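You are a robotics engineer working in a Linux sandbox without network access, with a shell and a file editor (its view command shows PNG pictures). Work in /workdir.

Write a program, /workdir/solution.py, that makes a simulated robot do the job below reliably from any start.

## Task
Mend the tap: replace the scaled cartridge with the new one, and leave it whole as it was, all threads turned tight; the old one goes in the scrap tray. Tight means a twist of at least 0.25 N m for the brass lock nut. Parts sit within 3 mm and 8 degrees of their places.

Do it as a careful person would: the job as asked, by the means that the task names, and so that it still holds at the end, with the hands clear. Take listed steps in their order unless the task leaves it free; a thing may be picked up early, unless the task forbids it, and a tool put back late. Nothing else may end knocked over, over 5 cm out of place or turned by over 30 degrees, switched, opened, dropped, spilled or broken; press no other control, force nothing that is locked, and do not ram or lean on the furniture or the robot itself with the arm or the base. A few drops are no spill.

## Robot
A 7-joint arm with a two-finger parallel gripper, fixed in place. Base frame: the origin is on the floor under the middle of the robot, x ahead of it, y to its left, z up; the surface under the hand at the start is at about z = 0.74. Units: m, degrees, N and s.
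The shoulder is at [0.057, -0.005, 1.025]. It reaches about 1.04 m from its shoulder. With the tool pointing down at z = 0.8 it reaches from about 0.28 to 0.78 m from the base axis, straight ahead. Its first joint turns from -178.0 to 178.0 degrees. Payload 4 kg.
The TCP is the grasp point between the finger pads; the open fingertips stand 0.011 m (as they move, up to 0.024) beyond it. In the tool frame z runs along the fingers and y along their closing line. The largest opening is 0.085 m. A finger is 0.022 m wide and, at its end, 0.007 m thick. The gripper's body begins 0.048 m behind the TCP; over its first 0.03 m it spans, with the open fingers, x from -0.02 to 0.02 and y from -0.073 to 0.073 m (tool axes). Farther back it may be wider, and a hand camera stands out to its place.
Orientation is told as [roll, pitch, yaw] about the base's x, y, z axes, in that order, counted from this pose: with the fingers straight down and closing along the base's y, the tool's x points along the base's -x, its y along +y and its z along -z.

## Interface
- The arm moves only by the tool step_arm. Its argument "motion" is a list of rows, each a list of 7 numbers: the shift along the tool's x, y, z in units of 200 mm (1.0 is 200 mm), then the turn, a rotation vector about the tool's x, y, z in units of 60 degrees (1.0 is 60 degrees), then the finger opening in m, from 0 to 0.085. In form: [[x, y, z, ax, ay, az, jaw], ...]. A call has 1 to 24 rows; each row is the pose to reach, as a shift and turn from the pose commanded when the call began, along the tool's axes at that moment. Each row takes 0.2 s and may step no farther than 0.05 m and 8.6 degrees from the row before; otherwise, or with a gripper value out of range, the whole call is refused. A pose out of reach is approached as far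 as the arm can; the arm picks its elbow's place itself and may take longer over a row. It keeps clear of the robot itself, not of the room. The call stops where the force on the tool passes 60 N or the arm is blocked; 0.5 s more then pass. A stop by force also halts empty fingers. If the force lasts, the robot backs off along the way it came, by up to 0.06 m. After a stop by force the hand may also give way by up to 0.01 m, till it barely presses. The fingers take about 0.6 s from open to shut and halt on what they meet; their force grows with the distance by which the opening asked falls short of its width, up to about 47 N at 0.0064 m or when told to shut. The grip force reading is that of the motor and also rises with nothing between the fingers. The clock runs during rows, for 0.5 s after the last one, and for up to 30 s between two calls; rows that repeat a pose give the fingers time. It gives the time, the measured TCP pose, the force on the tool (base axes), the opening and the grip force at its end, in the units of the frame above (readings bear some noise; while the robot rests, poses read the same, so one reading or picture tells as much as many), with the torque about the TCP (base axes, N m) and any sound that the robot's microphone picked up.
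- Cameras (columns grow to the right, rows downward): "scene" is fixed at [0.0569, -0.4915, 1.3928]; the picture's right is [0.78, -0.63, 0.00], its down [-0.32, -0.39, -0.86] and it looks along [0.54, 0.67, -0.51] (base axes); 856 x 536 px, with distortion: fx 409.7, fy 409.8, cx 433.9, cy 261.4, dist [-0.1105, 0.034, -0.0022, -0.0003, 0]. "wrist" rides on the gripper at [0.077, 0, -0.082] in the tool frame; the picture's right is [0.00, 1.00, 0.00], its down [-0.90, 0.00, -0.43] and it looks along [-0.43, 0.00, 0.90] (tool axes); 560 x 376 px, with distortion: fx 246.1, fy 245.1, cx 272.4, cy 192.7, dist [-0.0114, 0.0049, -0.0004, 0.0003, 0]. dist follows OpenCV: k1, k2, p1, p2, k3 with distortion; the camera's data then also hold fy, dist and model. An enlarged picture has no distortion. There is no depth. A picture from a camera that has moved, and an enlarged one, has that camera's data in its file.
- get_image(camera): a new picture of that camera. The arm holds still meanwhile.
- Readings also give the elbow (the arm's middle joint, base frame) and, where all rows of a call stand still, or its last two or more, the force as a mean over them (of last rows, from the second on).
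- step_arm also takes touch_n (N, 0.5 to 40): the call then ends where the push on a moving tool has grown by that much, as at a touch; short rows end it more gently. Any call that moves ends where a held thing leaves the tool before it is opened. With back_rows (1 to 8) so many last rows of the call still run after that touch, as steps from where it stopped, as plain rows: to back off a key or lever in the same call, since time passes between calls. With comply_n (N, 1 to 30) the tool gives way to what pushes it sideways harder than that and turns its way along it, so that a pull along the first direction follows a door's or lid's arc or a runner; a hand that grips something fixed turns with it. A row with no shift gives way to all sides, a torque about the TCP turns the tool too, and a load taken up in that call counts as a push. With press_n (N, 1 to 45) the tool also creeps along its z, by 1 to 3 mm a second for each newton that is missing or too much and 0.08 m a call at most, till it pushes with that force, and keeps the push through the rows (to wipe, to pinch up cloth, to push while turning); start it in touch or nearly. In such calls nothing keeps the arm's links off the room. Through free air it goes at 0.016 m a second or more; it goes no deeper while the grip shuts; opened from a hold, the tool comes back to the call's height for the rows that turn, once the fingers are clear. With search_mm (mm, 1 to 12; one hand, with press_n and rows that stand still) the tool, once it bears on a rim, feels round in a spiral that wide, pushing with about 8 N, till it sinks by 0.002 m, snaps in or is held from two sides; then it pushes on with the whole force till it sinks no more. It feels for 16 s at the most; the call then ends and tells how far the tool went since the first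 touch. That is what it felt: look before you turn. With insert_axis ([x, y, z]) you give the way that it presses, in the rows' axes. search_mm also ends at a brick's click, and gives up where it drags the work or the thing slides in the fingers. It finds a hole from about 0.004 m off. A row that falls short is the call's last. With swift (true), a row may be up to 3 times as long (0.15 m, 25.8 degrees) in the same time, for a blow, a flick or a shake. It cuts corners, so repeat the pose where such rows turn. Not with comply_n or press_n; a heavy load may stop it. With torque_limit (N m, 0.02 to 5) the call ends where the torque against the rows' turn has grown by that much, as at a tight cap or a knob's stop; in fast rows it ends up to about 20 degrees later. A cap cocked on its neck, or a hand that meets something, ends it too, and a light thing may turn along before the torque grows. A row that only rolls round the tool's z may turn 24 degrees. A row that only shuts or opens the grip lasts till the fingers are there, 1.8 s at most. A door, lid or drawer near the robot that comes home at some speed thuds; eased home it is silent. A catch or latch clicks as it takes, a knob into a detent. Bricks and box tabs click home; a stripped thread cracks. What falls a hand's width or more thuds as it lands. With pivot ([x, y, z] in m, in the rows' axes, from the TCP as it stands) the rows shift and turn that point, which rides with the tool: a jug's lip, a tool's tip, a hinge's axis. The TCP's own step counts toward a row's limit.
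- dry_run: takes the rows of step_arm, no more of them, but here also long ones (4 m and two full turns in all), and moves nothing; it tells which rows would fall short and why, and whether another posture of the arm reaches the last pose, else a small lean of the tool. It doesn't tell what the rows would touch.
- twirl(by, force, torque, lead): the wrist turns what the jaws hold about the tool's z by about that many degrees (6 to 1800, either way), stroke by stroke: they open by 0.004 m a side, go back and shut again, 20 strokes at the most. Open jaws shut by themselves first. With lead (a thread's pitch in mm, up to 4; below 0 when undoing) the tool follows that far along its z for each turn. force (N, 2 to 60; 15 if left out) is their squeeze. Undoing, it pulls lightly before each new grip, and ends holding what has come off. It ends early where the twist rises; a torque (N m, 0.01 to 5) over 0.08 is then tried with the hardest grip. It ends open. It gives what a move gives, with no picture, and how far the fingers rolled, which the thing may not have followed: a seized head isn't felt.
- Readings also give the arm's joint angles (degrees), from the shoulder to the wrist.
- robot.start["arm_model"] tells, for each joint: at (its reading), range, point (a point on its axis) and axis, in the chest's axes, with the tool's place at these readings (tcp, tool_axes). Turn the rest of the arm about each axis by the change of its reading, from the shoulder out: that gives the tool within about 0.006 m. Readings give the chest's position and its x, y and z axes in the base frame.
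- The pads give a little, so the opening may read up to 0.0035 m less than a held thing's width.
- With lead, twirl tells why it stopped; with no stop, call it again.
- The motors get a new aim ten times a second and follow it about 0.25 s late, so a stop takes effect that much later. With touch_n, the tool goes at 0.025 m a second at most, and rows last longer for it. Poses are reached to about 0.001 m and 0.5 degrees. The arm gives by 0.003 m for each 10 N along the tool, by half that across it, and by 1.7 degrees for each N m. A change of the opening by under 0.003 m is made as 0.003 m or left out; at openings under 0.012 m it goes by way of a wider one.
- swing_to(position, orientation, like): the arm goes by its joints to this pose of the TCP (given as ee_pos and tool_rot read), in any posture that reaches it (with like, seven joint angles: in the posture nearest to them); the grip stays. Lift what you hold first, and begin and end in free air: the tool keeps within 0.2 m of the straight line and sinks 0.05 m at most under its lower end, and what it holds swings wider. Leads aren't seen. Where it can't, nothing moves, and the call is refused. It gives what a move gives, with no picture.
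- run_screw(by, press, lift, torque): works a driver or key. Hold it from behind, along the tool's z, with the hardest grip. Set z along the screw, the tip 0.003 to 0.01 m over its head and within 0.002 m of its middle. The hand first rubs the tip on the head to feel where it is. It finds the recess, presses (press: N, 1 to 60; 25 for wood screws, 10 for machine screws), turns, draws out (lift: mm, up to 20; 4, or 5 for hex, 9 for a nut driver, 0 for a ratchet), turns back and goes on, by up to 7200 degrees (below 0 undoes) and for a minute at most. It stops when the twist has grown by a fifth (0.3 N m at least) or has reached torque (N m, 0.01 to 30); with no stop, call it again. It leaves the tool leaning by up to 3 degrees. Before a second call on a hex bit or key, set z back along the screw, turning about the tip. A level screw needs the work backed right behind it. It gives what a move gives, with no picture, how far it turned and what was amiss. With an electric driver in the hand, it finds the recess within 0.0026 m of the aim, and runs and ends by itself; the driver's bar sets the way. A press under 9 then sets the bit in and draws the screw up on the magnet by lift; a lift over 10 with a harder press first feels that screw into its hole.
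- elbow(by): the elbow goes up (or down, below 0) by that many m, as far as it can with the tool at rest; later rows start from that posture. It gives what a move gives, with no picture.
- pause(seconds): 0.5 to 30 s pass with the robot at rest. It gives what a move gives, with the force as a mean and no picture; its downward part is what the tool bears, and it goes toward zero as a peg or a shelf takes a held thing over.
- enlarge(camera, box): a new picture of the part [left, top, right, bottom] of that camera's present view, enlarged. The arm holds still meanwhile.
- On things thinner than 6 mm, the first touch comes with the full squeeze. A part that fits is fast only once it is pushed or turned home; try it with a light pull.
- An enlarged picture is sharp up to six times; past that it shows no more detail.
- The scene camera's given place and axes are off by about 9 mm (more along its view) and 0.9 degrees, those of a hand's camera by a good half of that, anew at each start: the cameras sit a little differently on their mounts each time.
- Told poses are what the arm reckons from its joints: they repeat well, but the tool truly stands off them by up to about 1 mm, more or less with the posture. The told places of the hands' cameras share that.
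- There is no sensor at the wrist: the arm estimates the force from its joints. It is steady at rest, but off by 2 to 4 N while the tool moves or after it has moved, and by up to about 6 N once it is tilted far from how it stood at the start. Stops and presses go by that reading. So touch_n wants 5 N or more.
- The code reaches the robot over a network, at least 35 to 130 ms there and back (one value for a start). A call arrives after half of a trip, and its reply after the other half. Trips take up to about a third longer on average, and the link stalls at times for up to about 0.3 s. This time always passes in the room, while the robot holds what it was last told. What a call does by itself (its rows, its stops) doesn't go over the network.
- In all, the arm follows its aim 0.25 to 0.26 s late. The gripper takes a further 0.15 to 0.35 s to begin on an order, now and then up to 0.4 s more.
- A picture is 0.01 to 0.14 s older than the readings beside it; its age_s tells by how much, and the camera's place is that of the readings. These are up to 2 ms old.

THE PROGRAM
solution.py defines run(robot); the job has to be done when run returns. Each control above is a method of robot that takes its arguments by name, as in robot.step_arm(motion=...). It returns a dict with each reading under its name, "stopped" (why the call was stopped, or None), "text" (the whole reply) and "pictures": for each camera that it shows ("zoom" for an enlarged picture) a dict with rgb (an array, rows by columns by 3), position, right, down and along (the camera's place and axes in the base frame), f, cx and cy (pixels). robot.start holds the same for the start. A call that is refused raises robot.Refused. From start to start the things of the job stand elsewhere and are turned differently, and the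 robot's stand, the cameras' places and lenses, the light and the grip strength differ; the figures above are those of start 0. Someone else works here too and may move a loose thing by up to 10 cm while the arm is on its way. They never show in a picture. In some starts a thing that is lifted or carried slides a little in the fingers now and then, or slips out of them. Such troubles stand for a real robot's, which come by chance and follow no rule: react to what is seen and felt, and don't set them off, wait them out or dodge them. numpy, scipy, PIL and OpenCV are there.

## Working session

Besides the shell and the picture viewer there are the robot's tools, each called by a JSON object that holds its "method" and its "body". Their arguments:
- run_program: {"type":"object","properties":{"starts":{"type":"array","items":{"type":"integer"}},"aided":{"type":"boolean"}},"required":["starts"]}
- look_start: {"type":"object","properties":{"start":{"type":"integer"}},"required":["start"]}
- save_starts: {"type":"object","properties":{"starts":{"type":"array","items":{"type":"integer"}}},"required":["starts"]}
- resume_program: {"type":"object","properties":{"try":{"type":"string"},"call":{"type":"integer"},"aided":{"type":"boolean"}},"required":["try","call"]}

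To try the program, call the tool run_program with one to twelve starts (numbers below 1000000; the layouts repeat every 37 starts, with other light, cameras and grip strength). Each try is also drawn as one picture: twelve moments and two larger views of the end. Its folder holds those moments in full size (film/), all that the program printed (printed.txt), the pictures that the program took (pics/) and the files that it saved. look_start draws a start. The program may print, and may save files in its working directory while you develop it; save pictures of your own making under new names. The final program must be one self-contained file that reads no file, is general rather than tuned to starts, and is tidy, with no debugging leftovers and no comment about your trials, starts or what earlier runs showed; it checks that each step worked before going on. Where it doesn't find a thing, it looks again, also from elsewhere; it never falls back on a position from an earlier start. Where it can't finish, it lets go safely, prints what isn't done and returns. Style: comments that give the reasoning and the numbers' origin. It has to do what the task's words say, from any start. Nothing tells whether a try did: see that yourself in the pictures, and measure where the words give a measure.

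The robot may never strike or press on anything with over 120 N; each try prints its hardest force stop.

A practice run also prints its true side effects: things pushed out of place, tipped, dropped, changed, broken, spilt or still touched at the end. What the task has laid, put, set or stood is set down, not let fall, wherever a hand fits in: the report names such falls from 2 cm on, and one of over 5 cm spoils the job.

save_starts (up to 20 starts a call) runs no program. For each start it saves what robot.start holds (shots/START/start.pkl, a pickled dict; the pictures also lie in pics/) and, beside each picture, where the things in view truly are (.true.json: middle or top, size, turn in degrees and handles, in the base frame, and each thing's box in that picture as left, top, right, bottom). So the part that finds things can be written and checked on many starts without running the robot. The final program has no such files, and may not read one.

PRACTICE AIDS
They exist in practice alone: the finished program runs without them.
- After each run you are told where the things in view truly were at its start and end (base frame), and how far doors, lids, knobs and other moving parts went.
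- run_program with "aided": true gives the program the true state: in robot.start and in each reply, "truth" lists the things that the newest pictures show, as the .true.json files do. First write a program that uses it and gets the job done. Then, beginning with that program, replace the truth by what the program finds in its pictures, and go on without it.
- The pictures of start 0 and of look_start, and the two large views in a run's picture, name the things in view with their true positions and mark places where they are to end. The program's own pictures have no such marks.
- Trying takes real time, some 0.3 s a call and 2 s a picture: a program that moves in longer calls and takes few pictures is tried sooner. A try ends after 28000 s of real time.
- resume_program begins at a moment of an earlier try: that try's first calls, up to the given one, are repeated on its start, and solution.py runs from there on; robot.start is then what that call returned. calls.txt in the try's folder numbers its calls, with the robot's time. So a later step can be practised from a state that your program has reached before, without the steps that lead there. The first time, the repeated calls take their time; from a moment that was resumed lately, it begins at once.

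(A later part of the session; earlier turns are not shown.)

```bash
cd /workdir; ls; ls dev; wc -l src/*; cat dev/final.py; cat dev/mk.sh; cat dev/main.py; cat dev/full.py
```

```text
__pycache__
dev
lib0.py
mont.py
pics
runs
shots
solution.py
src
src_026
src_030
src_040
src_041
src_old
start0
summ.py
t1.py
aided1.py
cases.py
drops.py
e1.py
e_drop.py
e_drop2.py
e_fall.py
e_flip.py
e_hit.py
e_nudge.py
e_pull.py
e_pull2.py
e_pull3.py
e_res.py
e_sunk.py
e_tap.py
ed.py
f.sh
fallback_022.py
final.py
fitshape.py
full.py
lg.sh
lib.py
log.py
main.py
mk.sh
pm.py
pv.py
s2.sh
shapes0.py
sk.sh
slips.py
survey.py
survey2.py
t_b2.py
t_b3.py
t_blue.py
t_c.py
t_cal.py
t_cal2.py
t_col.py
t_cov.py
t_dark.py
t_dark2.py
t_dir.py
t_dir2.py
t_far.py
t_far2.py
t_g.py
t_lean.py
t_low.py
t_lv.py
t_nudge.py
t_perch.py
t_perch2.py
t_perch3.py
t_prof.py
t_sh.py
t_sh2.py
t_show.py
t_spot.py
t_spot2.py
t_survey.py
t_tq.py
t_tq2.py
v0.py
x.sh
    9 src/0_doc.txt
  142 src/a_head.py
  106 src/b_things.py
  117 src/c_view.py
  106 src/d_fit.py
   56 src/e_camera.py
   41 src/f_colour.py
  128 src/g_arm.py
  415 src/h_bench.py
  686 src/i_job.py
 1806 total
import re,glob
s=''.join(open(f).read() for f in sorted(glob.glob('/workdir/src/[a-y]_*.py')))
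s=re.sub(r'\n    def note\(self, view, score, change\):\n        pass\n','',s)
s=re.sub(r'\n +self\.note\(.*','',s)
head=open('/workdir/src/0_doc.txt').read()
open('/workdir/solution.py','w').write(head+s.rstrip()+'\n\n\ndef run(robot):\n    Job(robot).mend()\n')
#!/bin/bash
cd /workdir; cat src/[a-y]_*.py dev/log.py "$@" > solution.py; python3 -m py_compile solution.py && python3 -m pyflakes solution.py 2>/dev/null; wc -l solution.py
import warnings; warnings.filterwarnings("ignore",message="Gimbal")
def _a(p): return np.round(Rotation.from_matrix(p[:3,:3]).as_euler('xyz',degrees=True),1).tolist()
def _m(p,z=0): return np.round((p[:3,3]-[0,0,z])*1000,1).tolist()
def spy_on(robot):
    import builtins
    spy=Spy(robot); g=globals(); bf=g['best_fit']
    def best(view,shape,*a,**k):
        p,s,l=bf(view,shape,*a,**k); nm=[n for n,v in g.items() if v is shape][0]
        spy.say('   fit',nm,round(s,2),*((_m(p,BENCH),_a(p),int(l)) if p is not None else ())); return p,s,l
    g['best_fit']=best
    def note(self,view,score,change):
        f=sys._getframe(1).f_code.co_name
        spy.say('   note',f,[round(float(x),4) if isinstance(x,(float,np.floating)) else x for x in score if np.ndim(x)==0],*((_m(change),_a(change)) if change is not None else ()))
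        if self.held and spy.truth: spy.tell({OLD:'scaled'}.get(self.held,self.held))
    Job.note=note
    def pr(*a): spy.say('>>>',*a); builtins.print(f'[{spy.n}]',*a)
    g['print']=pr
    run_=Arm.run
    return spy
def keep_state(job,spy):
    """State after every attempt, for resumed runs."""
    att=job.attempt
    def attempt(*a):
        r=att(*a); spy.say('=== done',a[0].__name__,*a[1:],r,'tap',_m(job.tap,BENCH) if job.tap is not None else None)
        if a[0].__name__=='survey' and r:
            st=dict(err=job.camera.error,in_tool=job.camera.in_tool,wood=job.colours.wood,at_start=[(v.picture,v.opening) for v in job.at_start],stations=job.stations,
                    grid=(job.inland[0].corner,job.inland[0].cell),inland=job.inland[1],leaflet=job.leaflet,first=job.latest.picture,shoulder=job.arm.shoulder,
                    start={k:v for k,v in spy.start.items() if k not in('pictures','truth')})
            pickle.dump(st,open('state_survey.pkl','wb')); spy.say('   leaflet',job.leaflet is not None and (_m(job.leaflet,BENCH),_a(job.leaflet)),'cam',_m(job.camera.error),_a(job.camera.error),'new',job.places.get(NEW,np.eye(4))[:2,3])
        pickle.dump({k:getattr(job,k) for k in('tap','tray','places')},open(f'state_{spy.n:03d}.pkl','wb'))
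        return r
    job.attempt=attempt
def revive(spy,folder,n,now=True):
    """A Job as it was after call n of an earlier try."""
    st=pickle.load(open(f'/workdir/runs/{folder}/state_survey.pkl','rb')); real=spy.start
    spy.start=dict(st['start'],pictures={'wrist':st['first']}); job=Job(spy); spy.start=real
    job.camera.error=st['err']; job.colours.wood=st['wood']; job.stations=st['stations']; job.leaflet=st['leaflet']
    job.at_start=[View(p,job.camera,o) for p,o in st['at_start']]
    g=Grid((0,0),0.7,st['grid'][1]); g=Grid(st['grid'][0]-g.corner,0.7,g.cell); job.inland=(g,st['inland'])
    job.__dict__.update(pickle.load(open(f'/workdir/runs/{folder}/state_{n:03d}.pkl','rb')))
    if now:
        job.arm.reading=real if 'ee_pos' in real else spy.pause(seconds=0.5); job.arm.sync(); job.arm.jaw=0.0 if job.held else min(0.085,job.arm.reading['opening'])
    return job
def guarded(spy,f):
    import traceback
    try: f()
    except Exception as e:
        spy.say(traceback.format_exc()); print('CRASH',repr(e)[:200])
def run(robot):
    spy=spy_on(robot); job=Job(spy); keep_state(job,spy)
    find=job.find
    def find_(name):
        v=find(name); spy.say('   found',name,bool(v)); spy.tell({OLD:'scaled'}.get(name,name)); return v
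    job.find=find_
    guarded(spy,job.mend)
```

```bash
cd /workdir; cat src/0_doc.txt; cat src/a_head.py src/b_things.py
```

```text
"""Changes the cartridge of a mixer tap.

The lever, the shroud and the lock nut come off and are set on the bench, the scaled cartridge goes into the scrap
tray, and the new cartridge, nut, shroud and lever go on in that order.

Things are found by laying their outlines over the hand camera's pictures, and fitted by touch. A loose part is looked
at anew before each grasp, and a held one before it is used. One that has slipped out of the fingers is searched for
and turned the right way up. Lengths are in m, angles in degrees and forces in N, unless a comment says otherwise.
"""
import contextlib
import itertools
import operator
import re
from collections import namedtuple

import cv2
import numpy as np
from scipy.optimize import least_squares
from scipy.spatial import ConvexHull
from scipy.spatial.transform import Rotation

BENCH = 0.74
UP = np.array([0.0, 0.0, 1.0])
MM = 0.001


# ---------------------------------------------------------------------------------------------------- geometry

def unit(angle):
    """Level unit vector at this heading (degrees)."""
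    return np.array([np.cos(np.radians(angle)), np.sin(np.radians(angle))])


def heading(v):
    return float(np.degrees(np.arctan2(v[1], v[0])))


def wrap(angle, period=360.0):
    return (angle + period / 2) % period - period / 2


def at(xy, height):
    """The point that high above the bench."""
    return np.array([xy[0], xy[1], BENCH + height])


def frame(pos=(0, 0, 0), yaw=0.0, pitch=0.0, roll=0.0):
    """A pose as a 4 x 4 matrix. A tool's frame has z up the fingers and x away from the camera, so that its
    angles are those that the robot tells; a part's frame sits in the middle of its foot, with x to its arm or lug."""
    pose = np.eye(4)
    pose[:3, :3] = Rotation.from_euler("xyz", [roll, pitch, yaw], degrees=True).as_matrix()
    pose[:3, 3] = pos
    return pose


def moved(pose, points):
    return np.asarray(points, float) @ pose[:3, :3].T + pose[:3, 3]


def shifted(pose, by):
    return frame(by) @ pose


def spun(pose, about, yaw):
    """The pose, turned about the upright line through a point."""
    return frame(about, yaw) @ shifted(pose, -about)


def tilt_of(pose):
    return float(np.degrees(np.arccos(np.clip(pose[2, 2], -1, 1))))


def drum(*profile, sides=32):
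    """Corners of a turned solid, from (radius, height) pairs."""
    angles = np.linspace(0, 2 * np.pi, sides, endpoint=False)
    return np.concatenate([np.c_[r * np.cos(angles), r * np.sin(angles), np.full(sides, z)] for r, z in profile])


def block(xs, ys, zs):
    return np.array(list(itertools.product(xs, ys, zs)), float)


def lattice(xs, ys, zs):
    """Points at most 14 mm apart that fill a box."""
    return block(*(np.linspace(low, high, 2 + int(abs(high - low) / 14)) for low, high in (xs, ys, zs)))


def ring(radius, z, x=0, y=0):
    return drum((radius, z), sides=32 if radius > 6 else 12) + [x, y, 0]


class Shape:
    """A thing made of convex solids, with level polygons drawn on it that show from above or below. Given in mm."""

    def __init__(self, solids, above=(), below=(), spacing=1.5):
        self.solids = [corners * MM for corners in solids]
        self.corners = np.concatenate(self.solids)
        self.planes, edges = [], []
        for corners in solids:
            hull = ConvexHull(corners)
            self.planes.append(np.unique(np.round(hull.equations, 5), axis=0) * [1, 1, 1, MM])
            for face, others in enumerate(hull.neighbors):
                for k, other in enumerate(others):
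                    left, right = hull.equations[[face, other], :3]
                    if other > face and left @ right < 0.9999:
                        edges.append((*corners[np.delete(hull.simplices[face], k)], left, right, left @ right < 0.87))
        for facing, marks in ((UP, above), (-UP, below)):
            edges += [(a, b, facing, facing, True) for mark in marks for a, b in zip(mark, np.roll(mark, 1, axis=0))]
        samples = []
        for a, b, left, right, sharp in edges:
            length = np.linalg.norm(b - a)
            count = max(1, round(length / spacing))
            samples += [np.r_[(a + (b - a) * (i + 0.5) / count) * MM, (b - a) / length, left, right, sharp, length / count]
                        for i in range(count)]
        self.samples = np.array(samples)
        self.filling = self.samples[::max(1, len(samples) // 300), :3]

    def outline(self, pose, eye):
        """Points on the creases and contours seen from the eye, their directions, and the mm that each stands for."""
        eye = moved(np.linalg.inv(pose), eye)
        rays = eye - self.samples[:, :3]
        left, right = (rays * self.samples[:, 6:9]).sum(axis=1) > 0, (rays * self.samples[:, 9:12]).sum(axis=1) > 0
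        seen = self.samples[(left != right) | (left & (self.samples[:, 12] > 0))]
        for planes in self.planes:
            # A ray is blocked if it is inside all of a solid's planes at once; 0.5 mm keeps a solid off its own edges.
            near = seen[:, :3] @ planes[:, :3].T + planes[:, 3] + 0.5 * MM
            far = planes[:, :3] @ eye + planes[:, 3] + 0.5 * MM
            cross = near / (near - far + 1e-12)
            enters = np.where(far < near, cross, 0.0).max(axis=1)
            leaves = np.where(far >= near, cross, 1.0).min(axis=1)
            seen = seen[enters >= leaves]
        return moved(pose, seen[:, :3]), seen[:, 3:6] @ pose[:3, :3].T, seen[:, 13]

    def middle(self, pose):
        corners = moved(pose, self.corners)
        return (corners.min(axis=0) + corners.max(axis=0)) / 2

    def lowest(self, pose):
        corners = moved(pose, self.corners)
        return corners[corners[:, 2].argmin()]

    def resting(self, pose, level=0.0):
        """The pose, raised or lowered till the thing just touches the level that high above the bench."""
        return shifted(pose, (BENCH + level - self.lowest(pose)[2]) * UP)

    def gap(self, pose, points):
        """How far each point stays off the thing, at least."""
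        local = moved(np.linalg.inv(pose), points)
        return np.min([(local @ planes[:, :3].T + planes[:, 3]).max(axis=-1) for planes in self.planes], axis=0)


# ---------------------------------------------------------------------------------------------------- the things
# All sizes are in mm, measured by laying these outlines over enlarged pictures and by feeling with the fingers.

def bar(start, end, width, thick):
    """A bar whose top face runs from start to end, (x, y, z) each, mostly along x."""
    return np.concatenate([block([0], (-width / 2, width / 2), (-thick, 0)) + point for point in (start, end)])


LEVER_SOLIDS = [drum((21, 0), (21, 21.5), (18.3, 26)), bar((12, 0, 21.5), (96, 0, 30.5), 19.5, 8)]
LEVER = Shape(LEVER_SOLIDS, [ring(2.6, 27.3, 8, y) for y in (4.8, -4.8)], [block((-4.6, 4.6), (-4.6, 4.6), [0])[[0, 1, 3, 2]]])
SHROUD = Shape([drum((27.5, 0), (27.5, 22.3), (27, 24.6), (25.7, 26.9), (23.4, 29), (20.4, 30.8), (16.6, 32.4))],
               [ring(13.3, 32.4)], [ring(25.5, 0)])
NUT = Shape([drum((23.2, 0), (23.2, 17.3))], [ring(13, 17.3)], [ring(20.7, 0)])
CARTRIDGE = Shape([drum((17.3, 0), (17.3, 36)), drum((12, 36), (12, 51)), block((-4.3, 4.3), (-4.3, 4.3), (51, 70.5)),
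                   block((16.5, 20.6), (-4, 4), (27, 34))])

# The tap's frame lies on the bench under its axis, with x to the spout: plate, deck, body, spout and two hoses.
TAP_SOLIDS = [block((-50, 50), (-85, 85), (0, 2.5)), block((-50, 50), (-55, 55), (2.5, 26.5)), drum((27.5, 26.5), (27.5, 105)),
              bar((20, 0, 68), (121, 0, 86), 31, 16), bar((-50, 19.5, 8), (-137, 33, 8), 10, 8), bar((-50, -19.5, 8), (-137, -33, 8), 10, 8)]
BOLTS = [ring(9, 5.5, x, y) for x in (-32, 32) for y in (-71, 71)]
TAP = Shape(TAP_SOLIDS + [drum((21, 105), (21, 122))], BOLTS)
WHOLE_TAP = Shape(TAP_SOLIDS + [drum((27.5, 105), (27.5, 123), (21, 137))] + [s + [0, 0, 141] for s in LEVER_SOLIDS], BOLTS)
SPOUT = frame((0.07, 0, 0.077), pitch=-10.1)  # the middle of its top face, in m

TRAY = Shape([block((-65, 65), (side * 47, side * 50), (0, 30)) for side in (1, -1)]
             + [block((side * 62, side * 65), (-50, 50), (0, 30)) for side in (1, -1)])
TRAY_FLOOR, DECK = 0.004, 0.0265

# The leaflet leans back from its lower edge, which runs along y; the room behind it counts as taken.
LEAFLET = Shape([np.concatenate([block((-195, 0), (-215, 215), [0]), block((-195, -132), (-215, 215), [268])])], spacing=50)

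PADS = Shape([block((-11, 11), (side * 42.5, side * 49.5), (-10.7, 26.8)) for side in (1, -1)])

# A place to grip, in m. width: between the pads; span: what they must open round; x: its place along the part's x;
# low, high: the stretch of the part's z that the fingertips may reach; axial: the pads lie on the part's ends.
Handle = namedtuple("Handle", "width span x low high axial", defaults=[False])
HUB = Handle(0.042, 0.042, 0, 0.0032, 0.0235)
ARM, TIP = Handle(0.022, 0.022, 0.037, 0.008, 0.025), Handle(0.022, 0.022, 0.08, 0.013, 0.028)
NECK, BODY = Handle(0.024, 0.036, 0, 0.039, 0.07), Handle(0.0346, 0.041, 0, 0.003, 0.03)
SKIRT, KNURL = Handle(0.055, 0.055, 0, 0.0034, 0.021), Handle(0.048, 0.048, 0, 0.0026, 0.0147)


def ends(length, x=0.0):
    """The handle from end to end of a part that lies on its side. A ring is taken above its axis, where it has a rim."""
    return Handle(length, length + 0.004, x, length / 2 - 0.011, length / 2 + 0.011, True)


# A way to lie. The lever also rests on its tip and on its side. A shroud that has fallen may jam in the bench's top
# at any tilt, about 23 mm deep or on its side deeper still, and creep along there.
Rest = namedtuple("Rest", "pitch roll sunk", defaults=(0, 0, 0.0))
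JAMMED = [Rest(pitch, sunk=0.023) for pitch in (55, 80, 108, 136, 160, 180)] + [Rest(90, sunk=0.03), Rest(90, sunk=0.0425)]

# seat: its foot's height on the tap; entry: the height at which its foot is clear of the tap; handles: the one for
# the work first, the axial one last; tipping: from this tilt it safely falls back onto its foot (some 15 degrees short
# of the balance).
Part = namedtuple("Part", "shape seat entry handles rests tipping")
OLD, NEW, ROUND = "old cartridge", "new cartridge", ("shroud", "nut")
PARTS = {
    "lever": Part(LEVER, 0.141, 0.156, [HUB, ARM, TIP, ends(0.026)],
                  [Rest(), Rest(17), Rest(-2, 180), Rest(6.7, 90), Rest(6.7, -90)], 0),
    "shroud": Part(SHROUD, 0.105, 0.156, [SKIRT, ends(0.0315, -0.012)], [Rest(), Rest(90), Rest(180, sunk=0.002)] + JAMMED, 35),
    "nut": Part(NUT, 0.108, 0.156, [KNURL, ends(0.0173, -0.008)], [Rest(), Rest(90), Rest(180)], 45),
    OLD: Part(CARTRIDGE, 0.085, 0.122, [NECK, BODY, ends(0.0705)], [Rest(), Rest(-90)], 15),
}
PARTS[NEW] = PARTS[OLD]

# The nut's thread: three turns of 1.5 mm. The task's 0.25 N m plus the 0.2 N m by which the torque reading may err.
THREAD, PITCH, TIGHT = 1080.0, 0.0015, 0.45


def jammed(name, pose):
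    return PARTS[name].shape.lowest(pose)[2] < BENCH - 0.01


def perched(name, pose):
    return PARTS[name].shape.middle(pose)[2] > BENCH + 0.07


def reach_of_tips(opening):
    """How far the fingertips stand beyond the TCP: 11 mm open, 24 mm shut, on the arc of the finger links."""
    return 0.024 - 0.013 * (opening / 0.085) ** 2


def hand_points(opening):
    """Points that fill the fingers, knuckles, palm, camera and wrist, in the tool's frame."""
    opening = min(opening, 0.085)
    pad, tip = opening / MM / 2, reach_of_tips(opening) / MM
    half = np.concatenate([lattice((-11, 11), (pad, pad + 7), (-tip, 37 - tip)), lattice((-14, 14), (pad + 7, pad + 24), (30 - tip, 48)),
                           lattice((-22, 22), (0, 64 + pad / 4), (48, 78)), lattice((-100, -55), (0, 26), (68, 110)),
                           lattice((-92, -50), (0, 48), (150, 195))])
    wrist = drum(*((45 + z / 30, z) for z in range(80, 360, 20)), sides=16)
    return np.concatenate([half, half * [1, -1, 1], wrist]) * MM


def grasp(handle, pose, yaw, pitch):
    """The tool's pose to hold a part. The point of the pads that is 11 mm from their tip and from either side lies
    on the handle's axis, as deep as their corners may go, and they stay 2 mm above the bench."""
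    tool = frame((0, 0, 0), yaw, pitch)
    along = tool[:3, 2] @ pose[:3, 2]
    corner = 0.011 * (abs(along) + np.sqrt(max(0.0, 1 - along ** 2)))
    height = handle.low + corner if along > -0.1 else handle.high - corner
    tool = shifted(tool, moved(pose, (handle.x, 0, height)) + tool[:3, 2] * (reach_of_tips(handle.width) - 0.011))
    tips = moved(tool, block((-0.011, 0.011), [0], [-reach_of_tips(handle.width)]))
    return shifted(tool, max(0.0, BENCH + 0.002 - tips[:, 2].min()) * UP)
```

```bash
cd /workdir; python3 dev/final.py; python3 -m pyflakes solution.py; wc -l solution.py; cat src/c_view.py src/d_fit.py src/e_camera.py src/f_colour.py src/g_arm.py
```

```text
1801 solution.py
# ---------------------------------------------------------------------------------------------------- pictures

class Grid:
    """A square patch of a level plane: rows run along the base's x, columns along its y."""

    def __init__(self, centre, half, cell):
        self.cell = cell
        self.size = 2 * int(round(half / cell)) + 1
        self.corner = np.array(centre[:2], float) - cell * (self.size // 2)
        self.xy = self.place(np.stack(np.indices((self.size, self.size)), axis=-1))

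    def place(self, row_col):
        return self.corner + self.cell * np.asarray(row_col, float)

    def cells(self, xy):
        return tuple(np.clip(np.rint((np.asarray(xy) - self.corner) / self.cell).astype(int), 0, self.size - 1).T)

    def blobs(self, mask, least):
        """The places of the cells of each patch of at least that many square mm, the largest first."""
        count, labels, stats, _ = cv2.connectedComponentsWithStats(mask.astype(np.uint8))
        areas = stats[:, cv2.CC_STAT_AREA] * (self.cell / MM) ** 2
        return [self.xy[labels == k] for k in np.argsort(-areas) if k > 0 and areas[k] >= least]


def disc(size):
    return cv2.getStructuringElement(cv2.MORPH_ELLIPSE, (size, size))


def tool_frame(reading):
    roll, pitch, yaw = reading["tool_rot"]
    return frame(reading["ee_pos"], yaw, pitch, roll)


def camera_frame(picture):
    pose = frame(picture["position"])
    pose[:3, :3] = Rotation.from_matrix(np.column_stack([picture[k] for k in ("right", "down", "along")])).as_matrix()
    return pose


class View:
    """A picture of the hand camera."""

    def __init__(self, picture, camera, opening):
        self.picture, self.rgb, self.camera, self.opening = picture, picture["rgb"], camera, opening
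        self.told = camera_frame(picture)
        self.tool = self.told @ np.linalg.inv(camera.in_tool)
        self.focal = np.array([picture["f"], picture.get("fy", picture["f"])])
        self.centre = np.array([picture["cx"], picture["cy"]])
        self.dist = np.array(picture.get("dist", np.zeros(5)), float)
        self.found_edges = None

    def pose(self):
        return self.told @ self.camera.error

    def eye(self):
        return self.pose()[:3, 3]

    def project(self, points):
        pose = self.pose()
        local = (np.asarray(points, float) - pose[:3, 3]) @ pose[:3, :3]
        depth = np.maximum(local[..., 2], 1e-3)
        x, y = np.clip(local[..., 0] / depth, -3, 3), np.clip(local[..., 1] / depth, -3, 3)
        k1, k2, p1, p2, k3 = self.dist
        r2 = x * x + y * y
        gain = 1 + r2 * (k1 + r2 * (k2 + r2 * k3))
        bent = np.stack([x * gain + 2 * p1 * x * y + p2 * (r2 + 2 * x * x),
                         y * gain + 2 * p2 * x * y + p1 * (r2 + 2 * y * y)], axis=-1)
        return self.centre + self.focal * bent

    def on_level(self, pixels, height=0.0):
        """Where these pixels' rays meet the level that high above the bench."""
        matrix = np.array([[self.focal[0], 0, self.centre[0]], [0, self.focal[1], self.centre[1]], [0, 0, 1]])
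        flat = cv2.undistortPoints(np.asarray(pixels, float).reshape(-1, 1, 2), matrix, self.dist).reshape(-1, 2)
        pose = self.pose()
        rays = np.c_[flat, np.ones(len(flat))] @ pose[:3, :3].T
        return pose[:2, 3] + rays[:, :2] * ((BENCH + height - pose[2, 3]) / rays[:, 2:])

    def flat(self, image, grid, height=0.0):
        """The image, as it lies on the level that high above the bench."""
        pixels = self.project(np.dstack([grid.xy, np.full(grid.xy.shape[:2], BENCH + height)])).astype(np.float32)
        return cv2.remap(image, pixels[..., 0], pixels[..., 1], cv2.INTER_LINEAR)

    def covered(self, shape, pose):
        """Mask of the pixels that a thing covers."""
        mask = np.zeros(self.rgb.shape[:2], np.uint8)
        for corners in shape.solids:
            cv2.fillConvexPoly(mask, cv2.convexHull(self.project(moved(pose, corners)).astype(np.int32)), 1)
        return mask

    def clear(self, spare=0.007):
        """Mask of the pixels that the hand does not hide, from boxes round its pads, knuckles and palm."""
        mask = np.ones(self.rgb.shape[:2], np.uint8)
        if self.opening is None:
            return mask
        pad, tip, wide = self.opening / 2, reach_of_tips(self.opening) + spare, 0.011 + spare
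        for side in (1, -1):
            for x, ys, zs in ((wide, (pad - spare, pad + 0.018 + spare), (-tip, 0.025)),
                              (wide + 0.009, (pad + 0.002 - 2 * spare, 0.08), (0.008, 0.05)), (0.02, (0.0, 0.08), (0.047, 0.06))):
                corners = moved(self.tool, block((-x, x), side * np.array(ys), zs))
                cv2.fillConvexPoly(mask, cv2.convexHull(self.project(corners).astype(np.int32)), 0)
        return mask

    def edges(self):
        """Per pixel a complex number: its size (0 to 1) tells of a crisp edge, its angle is twice that of the edge's
        normal. Stains, grain and shadows are soft, so the slope at 3 px is taken off the slope at 1 px."""
        if self.found_edges is None:
            tone, slopes = np.sqrt(self.rgb.astype(np.float32) + 8), []
            for sigma in (1.0, 3.0):
                soft = cv2.GaussianBlur(tone, (0, 0), sigma)
                slopes.append(((cv2.Sobel(soft, -1, 1, 0) + 1j * cv2.Sobel(soft, -1, 0, 1)) ** 2).sum(axis=2))
            fine, coarse = np.sqrt(np.abs(slopes))
            crisp, clear = np.maximum(fine - coarse, 0), self.clear(0.002)
            size = crisp / (crisp + 1.5 * np.median(fine) + 0.05) * clear
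            self.found_edges = (size * slopes[0] / (fine ** 2 + 1e-9)).astype(np.complex64), clear, crisp
        return self.found_edges


# ---------------------------------------------------------------------------------------------------- fitting shapes

LEVEL, FREE = [0, 1, 5], [0, 1, 2, 3, 4, 5]  # the motions, as refine() numbers them, of a thing on the bench and of any


def sample(image, pixels):
    pixels = pixels.astype(np.float32).reshape(len(pixels), -1, 2)
    if np.iscomplexobj(image):
        return sample(image.real, pixels) + 1j * sample(image.imag, pixels)
    return cv2.remap(np.ascontiguousarray(image), pixels[..., 0], pixels[..., 1], cv2.INTER_LINEAR)


def drawn(view, shape, pose):
    """The shape's outline in a view, where the hand doesn't hide it: points, pixels, normals and lengths in mm."""
    points, ways, lengths = shape.outline(pose, view.eye())
    pixels = view.project(points)
    along = view.project(points + ways * MM) - pixels
    size = np.linalg.norm(along, axis=1) + 1e-9
    lengths = lengths * size * np.linalg.norm(points - view.eye(), axis=1) / (view.focal[0] * MM)
    keep = (sample(view.edges()[1], pixels)[:, 0] > 0) & (points[:, 2] > BENCH - MM)
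    return points[keep], pixels[keep], ((along[:, 1] - 1j * along[:, 0]) / size)[keep], lengths[keep]


def across(view, pixels, normals, offsets):
    """How well the picture's edges agree with the outline, at these offsets (px) along its normals."""
    spots = pixels[:, None] + offsets[None, :, None] * np.stack([normals.real, normals.imag], axis=1)[:, None]
    found = sample(view.edges()[0], spots) * np.conj(normals ** 2)[:, None]
    return np.maximum(found.real - np.abs(found.imag), 0), spots


def scan(view, shape, poses, reach, cell=0.0016):
    """Slides each pose over the level square within reach; gives the best place for each, the best first."""
    blur = cell * view.focal[0] / np.linalg.norm(poses[0][:3, 3] - view.eye())
    edges = view.edges()[0]
    soft = np.pad(cv2.GaussianBlur(edges.real.copy(), (0, 0), 0.7 * blur) + 1j * cv2.GaussianBlur(edges.imag.copy(), (0, 0), 0.7 * blur), 1)
    shifts = Grid((0, 0), reach, cell).xy.reshape(-1, 2).astype(np.float32)
    found = []
    for pose in poses:
        points, pixels, normals, lengths = drawn(view, shape, pose)
        if len(points) < 20:
            continue
        some = slice(None, None, 1 + len(points) // 130)
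        points, pixels, weights = points[some], pixels[some], (np.conj(normals ** 2) * lengths)[some] * some.step
        # Each point slides at its own rate, which keeps the perspective right.
        rates = np.stack([view.project(points + step) - view.project(points - step) for step in np.eye(3)[:2] * 0.01], axis=-1)
        spots = (pixels[..., None].astype(np.float32) + 1.5 + (rates / 0.02).astype(np.float32) @ shifts.T).astype(np.int32)
        scores = (weights.astype(np.complex64) @ soft[spots[:, 1].clip(0, len(soft) - 1), spots[:, 0].clip(0, soft.shape[1] - 1)]).real
        found.append((scores.max() / np.sqrt(lengths.sum()), shifted(pose, np.r_[shifts[scores.argmax()], 0])))
    return [pose for _, pose in sorted(found, key=lambda f: -f[0])]


def refine(views, shape, pose, free, axes=np.eye(3), reaches=(4, 3, 2, 1.2, 0.8, 0.6)):
    """Pulls the outline onto the nearest edges, sought within a shrinking reach (mm). 'free' numbers the motions
    allowed: 0 to 2 are shifts along the axes, 3 to 5 turns about them."""
    for reach in reaches:
        rows, gaps = [], []
        for view in views:
            points, pixels, normals, lengths = drawn(view, shape, pose)
            if len(points) < 10:
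                continue
            scale = MM * view.focal[0] / np.linalg.norm(pose[:3, 3] - view.eye())
            offsets = np.linspace(-1, 1, 25) * max(reach * scale, 2.0)
            agree, spots = across(view, pixels, normals, offsets)
            best = (agree * np.sqrt(sample(view.edges()[2], spots)) * np.exp(-(offsets / offsets[-1]) ** 2)).argmax(axis=1)
            weight = np.sqrt(lengths) * agree[np.arange(len(best)), best] / scale
            motions = [a * MM for a in axes.T] + [np.cross(a, points - pose[:3, 3]) * np.radians(1) for a in axes.T]
            rates = [((view.project(points + motions[k]) - pixels) @ [1, 1j] * np.conj(normals)).real for k in free]
            rows.append(np.column_stack(rates) * weight[:, None])
            gaps.append(offsets[best] * weight)
        if not rows:
            break
        rows, gaps, step = np.concatenate(rows), np.concatenate(gaps), np.zeros(6)
        for _ in range(3):
            trust = rows / (1 + ((gaps - rows @ step[free]) / (0.4 * reach)) ** 2)[:, None]
            step[free] = np.linalg.solve(trust.T @ rows + 0.02 * np.eye(len(free)), trust.T @ gaps)
        pose = shifted(pose, axes @ step[:3] * MM)
        pose[:3, :3] = Rotation.from_rotvec(axes @ step[3:], degrees=True).as_matrix() @ pose[:3, :3]
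    return pose


def match(views, shape, pose, strict=False):
    """The share of the outline that lies within 0.4 mm of an edge, and the outline's length in mm. One straight edge
    may suit much of an outline, so the strict share is that of the direction which matches least."""
    ways = np.exp(1j * np.radians(np.arange(0, 180, 15)))
    hit, whole = np.zeros((2, len(ways)))
    for view in views:
        _, pixels, normals, lengths = drawn(view, shape, pose)
        if len(pixels):
            scale = MM * view.focal[0] / np.linalg.norm(pose[:3, 3] - view.eye())
            weights = lengths[:, None] * 2 * (normals[:, None] * ways).real ** 2
            hit += across(view, pixels, normals, np.linspace(-1, 1, 5) * max(0.4 * scale, 0.7))[0].max(axis=1) @ weights
            whole += weights.sum(axis=0)
    return (hit / np.maximum(whole, 60.0)).min() if strict else hit.mean() / max(whole.mean(), 60.0), whole.mean()


def best_fit(view, shape, families, reach, cell=0.0016, tries=4, free=LEVEL, strict=False):
    """Of the best few poses of each family, slid on their level and refined, the one that explains most edges and is
    contradicted least. Gives the pose, its matched share (chance gives 0.15) and its outline's length."""
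    fits = [(None, 0.0, 0.0)]
    for poses in families:
        for pose in scan(view, shape, poses, reach, cell)[:tries]:
            pose = refine([view], shape, pose, free)
            fits.append((pose, *match([view], shape, pose, strict)))
    return max(fits, key=lambda fit: fit[1] ** 2 * fit[2])


class Camera:
    """The hand camera sits a little off its told place. Only with the right error do all views agree about the
    bench's stains and grain, and do the open pads show where they are."""

    def __init__(self, start):
        self.in_tool = np.linalg.inv(tool_frame(start)) @ camera_frame(start["pictures"]["wrist"])
        self.error = np.eye(4)
        self.seen, self.pairs = [], []

    def calibrate(self, views, colours):
        self.error, self.seen, self.pairs = np.eye(4), [], []
        for view in views:
            self.add(view, colours.masks(view)["wood"])
        self.solve()

    def add(self, view, wood):
        eye = view.eye()
        grid = Grid(eye, min(0.5, 1.3 * (eye[2] - BENCH)), 0.0012)
        grey = cv2.cvtColor(view.flat(view.rgb, grid), cv2.COLOR_RGB2GRAY)
        mask = cv2.morphologyEx(view.flat(wood, grid), cv2.MORPH_CLOSE, np.ones((15, 15), np.uint8))
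        mask = cv2.erode(mask * view.flat(view.clear(), grid), np.ones((15, 15), np.uint8))
        keys, words = cv2.SIFT_create(1500, contrastThreshold=0.012).detectAndCompute(grey, mask)
        if len(keys) < 10:
            return
        # OpenCV's SIFT tells places a quarter pixel too far down and right.
        spots = grid.place(np.array([k.pt[::-1] for k in keys]) - 0.25)
        pixels = view.project(np.c_[spots, np.full(len(spots), BENCH)])
        for other, other_pixels, other_words in self.seen:
            near = np.linalg.norm(spots[:, None] - other.on_level(other_pixels)[None], axis=2) < 0.05
            found = cv2.BFMatcher().knnMatch(words, other_words, k=2, mask=near.astype(np.uint8))
            good = np.array([(m[0].queryIdx, m[0].trainIdx) for m in found
                             if len(m) == 2 and m[0].distance < 0.7 * m[1].distance])
            if len(good) >= 8:
                self.pairs.append((view, pixels[good[:, 0]], other, other_pixels[good[:, 1]]))
        self.seen.append((view, pixels, words))

    def solve(self):
        """Matches are good to about 0.8 mm; the told place to about 6 mm and 0.6 degrees."""
        def misfit(error, pads=None):
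            self.error = frame(error[3:] * 0.006 if pads is None else (0, 0, 0), *error[:3] * 0.6)
            if pads is not None:
                self.error[:3, 3] = np.linalg.inv(self.in_tool)[:3, 3] - self.error[:3, :3] @ pads
            return np.concatenate([(a.on_level(pa) - b.on_level(pb)).ravel() / 0.0008 for a, pa, b, pb in self.pairs] + [error])

        rough = least_squares(misfit, np.zeros(6), loss="soft_l1", f_scale=2.0, bounds=(-3, 3)).x
        misfit(rough)
        # The bench leaves the camera's shift unsure by 2 mm. The pads pin it, and the bench then tells the turn alone.
        pads = []
        for view, _, _ in self.seen:
            bare = View(view.picture, self, None)
            pose = refine([bare], PADS, view.tool, [0, 1], view.pose()[:3, :3], reaches=(4, 3, 2, 1, 1))
            pads.append(moved(np.linalg.inv(view.pose()), pose[:3, 3]))
        pads = np.median(pads, axis=0)
        misfit(least_squares(misfit, rough[:3], loss="cauchy", bounds=(-3.5, 3.5), args=(pads,)).x, pads)


# ---------------------------------------------------------------------------------------------------- colours

def tints(rgb):
    """log(R / G), log(B / G) and log(G). Shade changes only the last, a colour cast only shifts the first two."""
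    red, green, blue = np.log(cv2.GaussianBlur(rgb.astype(np.float32), (0, 0), 1.0) + 6).transpose(2, 0, 1)
    return np.dstack([red - green, blue - green, green])


class Colours:
    """Tells colours by how they differ from the bench's wood, which lies under the hand at the start."""

    def __init__(self, view):
        grid = Grid(view.tool[:3, 3], 0.25, 0.004)
        near = view.flat(tints(view.rgb), grid)[view.flat(view.clear() * (view.rgb.max(axis=2) < 250), grid) > 0]
        # Floor, robot and paper are greyer than the wood, stains and shadows darker.
        near = near[near[:, 1] <= np.median(near[:, 1])]
        self.wood = np.median(near[near[:, 2] >= np.median(near[:, 2])], axis=0)

    def masks(self, view):
        red, blue, light = (tints(view.rgb) - self.wood).transpose(2, 0, 1)
        clear = view.clear() > 0
        wood = (np.abs(red) < 0.13) & (np.abs(blue) < 0.17) & clear
        light = light - (np.median(light[wood]) if wood.any() else 0.0)
        found = {"wood": wood, "red": red > 0.55, "blue": (red < -0.27) & (blue - red > 0.85), "brass": blue < -0.3,
                 "dark": (red < -0.06) & (blue > 0.17) & (light < -0.35), "paper": (blue > 0.15) & (red < 0) & (light > -0.1)}
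        return {name: (mask & clear).astype(np.uint8) for name, mask in found.items()}

    def patches(self, view, colour, least, height):
        """Patches of a colour that have the bench's wood round them, unlike bricks, floor and the leaflet's drawings."""
        masks, grid = self.masks(view), Grid(view.eye(), 0.7, 0.002)
        wood, seen = view.flat(masks["wood"], grid, height), view.flat(view.clear(), grid, height)
        mask = cv2.morphologyEx(view.flat(masks[colour], grid, height), cv2.MORPH_CLOSE, np.ones((5, 5), np.uint8))
        found = []
        for cells in grid.blobs(mask, least):
            inside = cv2.fillConvexPoly(np.zeros_like(mask), cv2.convexHull(np.column_stack(grid.cells(cells)[::-1]).astype(np.int32)), 1)
            around = (cv2.dilate(inside, np.ones((31, 31), np.uint8)) > inside) & (seen > 0)
            if np.ptp(cells, axis=0).max() < 0.3 and wood[around].sum() > 0.4 * around.sum():
                found.append(cells)
        return found


# ---------------------------------------------------------------------------------------------------- the arm

class Setback(Exception):
    """A step went wrong in a way that another attempt may mend."""


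class Arm:
    """Collects rows with to() and wait(), and sends them with run(). Its yaw is never wrapped: the twist, which is
    the yaw less the hand's bearing from the base, has to stay between 0 and 360, where the last joint ends."""

    FLIP = np.diag([-1.0, 1.0, -1.0])

    def __init__(self, robot):
        self.robot, self.reading, self.queue, self.unsent, self.heard = robot, robot.start, [], [], ""
        model = robot.start["arm_model"]
        self.shoulder = np.array([*model["point"][0][:2], model["point"][1][2]]) + robot.start["chest position"]
        self.jaw = min(0.085, self.reading["opening"])
        self.sync()

    def bearing(self, xy):
        return heading(np.asarray(xy)[:2] - self.shoulder[:2])

    def twist(self, tool):
        return (heading(tool[:, 0]) - self.bearing(tool[:3, 3])) % 360.0

    def overreach(self, tool):
        """1 if the arm, with its elbow up, would come within 7 mm of straight or 5 degrees of the wrist's limit of 117;
        -1 if it would fold to near the elbow's limit, which leaves 0.24 m from shoulder to wrist; else 0.
        The lengths are those of the arm's model: upper arm, forearm, and from the wrist to the TCP."""
        upper, fore, hand = 0.421, 0.314, 0.31
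        line = moved(tool, hand * UP) - self.shoulder
        span = np.linalg.norm(line)
        at_wrist = np.degrees(np.arccos(np.clip((span ** 2 + fore ** 2 - upper ** 2) / (2 * span * fore), -1, 1)))
        outward, rising = unit(heading((np.hypot(*line[:2]), line[2])) - at_wrist)
        forearm = np.r_[outward * unit(heading(line)), rising]
        return -1 if span < 0.26 else int(span > upper + fore - 0.007 or forearm @ tool[:3, 2] > -np.cos(np.radians(112)))

    def here(self):
        return np.array(self.reading["ee_pos"], float)

    def force(self):
        return np.array(self.reading.get("mean force", self.reading["ft_force"]), float)

    def pose(self):
        return frame(self.pos, *self.angles)

    def sync(self):
        """After a stop, the robot's commanded pose is the measured one."""
        roll, pitch, yaw = self.reading["tool_rot"]
        # The last joint reads about the twist less 180, which tells on which side of its dead zone the hand is.
        about = self.bearing(self.here()) + self.reading["joint angles"][6] + 180.0
        self.pos, self.angles = self.here(), np.array([about + wrap(yaw - about), pitch, roll])
        self.sent = self.pose()

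    def state(self, pose):
        roll, pitch = heading((pose[2, 2], pose[2, 1])), -np.degrees(np.arcsin(pose[2, 0]))
        return np.r_[pose[:3, 3], self.bearing(pose[:3, 3]) + self.twist(pose), pitch, roll]

    def to(self, goal=None, yaw=None, jaw=None, step=0.045, turn=8.0):
        """A straight move to a point or a pose, by at most this step and turn a row."""
        start = np.r_[self.pos, self.angles]
        end = self.state(goal) if np.ndim(goal) == 2 else np.r_[self.pos if goal is None else goal, self.angles]
        end[3] = end[3] if yaw is None else yaw
        self.pos, self.angles, self.jaw = end[:3], end[3:], self.jaw if jaw is None else min(jaw, 0.085)
        count = max(1, int(np.ceil(max(np.linalg.norm((end - start)[:3]) / step, np.abs((end - start)[3:]).sum() / turn))))
        self.queue += [(start + (end - start) * i / count, self.jaw) for i in range(1, count + 1)]
        return self

    def wait(self, rows):
        self.queue += [(np.r_[self.pos, self.angles], self.jaw)] * rows
        return self

    def rows(self, queue):
        """The rows as step_arm takes them, and whether one of them is so long that it needs 'swift'."""
        rows, spin, swift, last = [], np.zeros(3), False, self.sent
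        axes = self.sent[:3, :3] @ self.FLIP
        for state, jaw in queue:
            pose = frame(state[:3], *state[3:])
            vector = Rotation.from_matrix(axes.T @ pose[:3, :3] @ self.FLIP).as_rotvec(degrees=True)
            spin = vector * (1.0 - 360.0 / np.linalg.norm(vector)) if np.linalg.norm(vector - spin) > 180.0 else vector
            step = np.linalg.inv(last) @ pose
            swift |= np.linalg.norm(step[:3, 3]) > 0.0495 or np.degrees(Rotation.from_matrix(step[:3, :3]).magnitude()) > 8.55
            rows.append(np.r_[axes.T @ (state[:3] - self.sent[:3, 3]) / 0.2, spin / 60.0, jaw].tolist())
            last = pose
        return rows, bool(swift), last

    def reaches(self, pose):
        """Asks the robot whether its joints allow this pose."""
        reply = self.robot.dry_run(motion=self.rows([(self.state(pose), self.jaw)])[0])
        return "fall short" not in reply["text"]

    def wound(self):
        """Whether the shoulder is turned aside or the wrist bent over, so that a joint would run into its end later."""
        joints = self.reading["joint angles"]
        return abs(wrap(joints[0] - self.bearing(self.pos))) > 45 or joints[5] < 0

    def unwind(self, tool):
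        """Swings to a pose in free air with the elbow up."""
        state = self.state(tool)
        like = [self.bearing(state[:3]), 25, 0, 57, 0, 98, self.twist(tool) - 180]
        self.reading = self.robot.swing_to(position=state[:3].tolist(), orientation=[state[5], state[4], wrap(state[3])], like=like)
        self.sync()

    def elbow(self, by):
        self.reading = self.robot.elbow(by=by)
        self.sync()

    def run(self, **options):
        """Sends the rows, 24 to a call. If the arm stops, tells why and keeps the rows that are left in 'unsent'."""
        queue, self.queue, self.heard = self.queue, [], ""
        for first in range(0, len(queue), 24):
            rows, swift, pose = self.rows(queue[first:first + 24])
            self.reading = self.robot.step_arm(motion=rows, **options, **({"swift": True} if swift else {}))
            self.sent, self.heard = pose, self.heard + self.reading.get("heard", "")
            stopped = self.reading["stopped"] or ("out of reach" if "out of reach" in self.reading["text"] else None)
            if stopped:
                row = re.search(r"row (\d+)", stopped)
                self.unsent = queue[first + (int(row[1]) - 1 if row else 0):]
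                self.sync()
                return stopped
        return None

    def resume(self):
        state = self.unsent[-1][0]
        self.queue, self.pos, self.angles = self.unsent, state[:3], state[3:]
        return self
python3.13: No module named pyflakes
```

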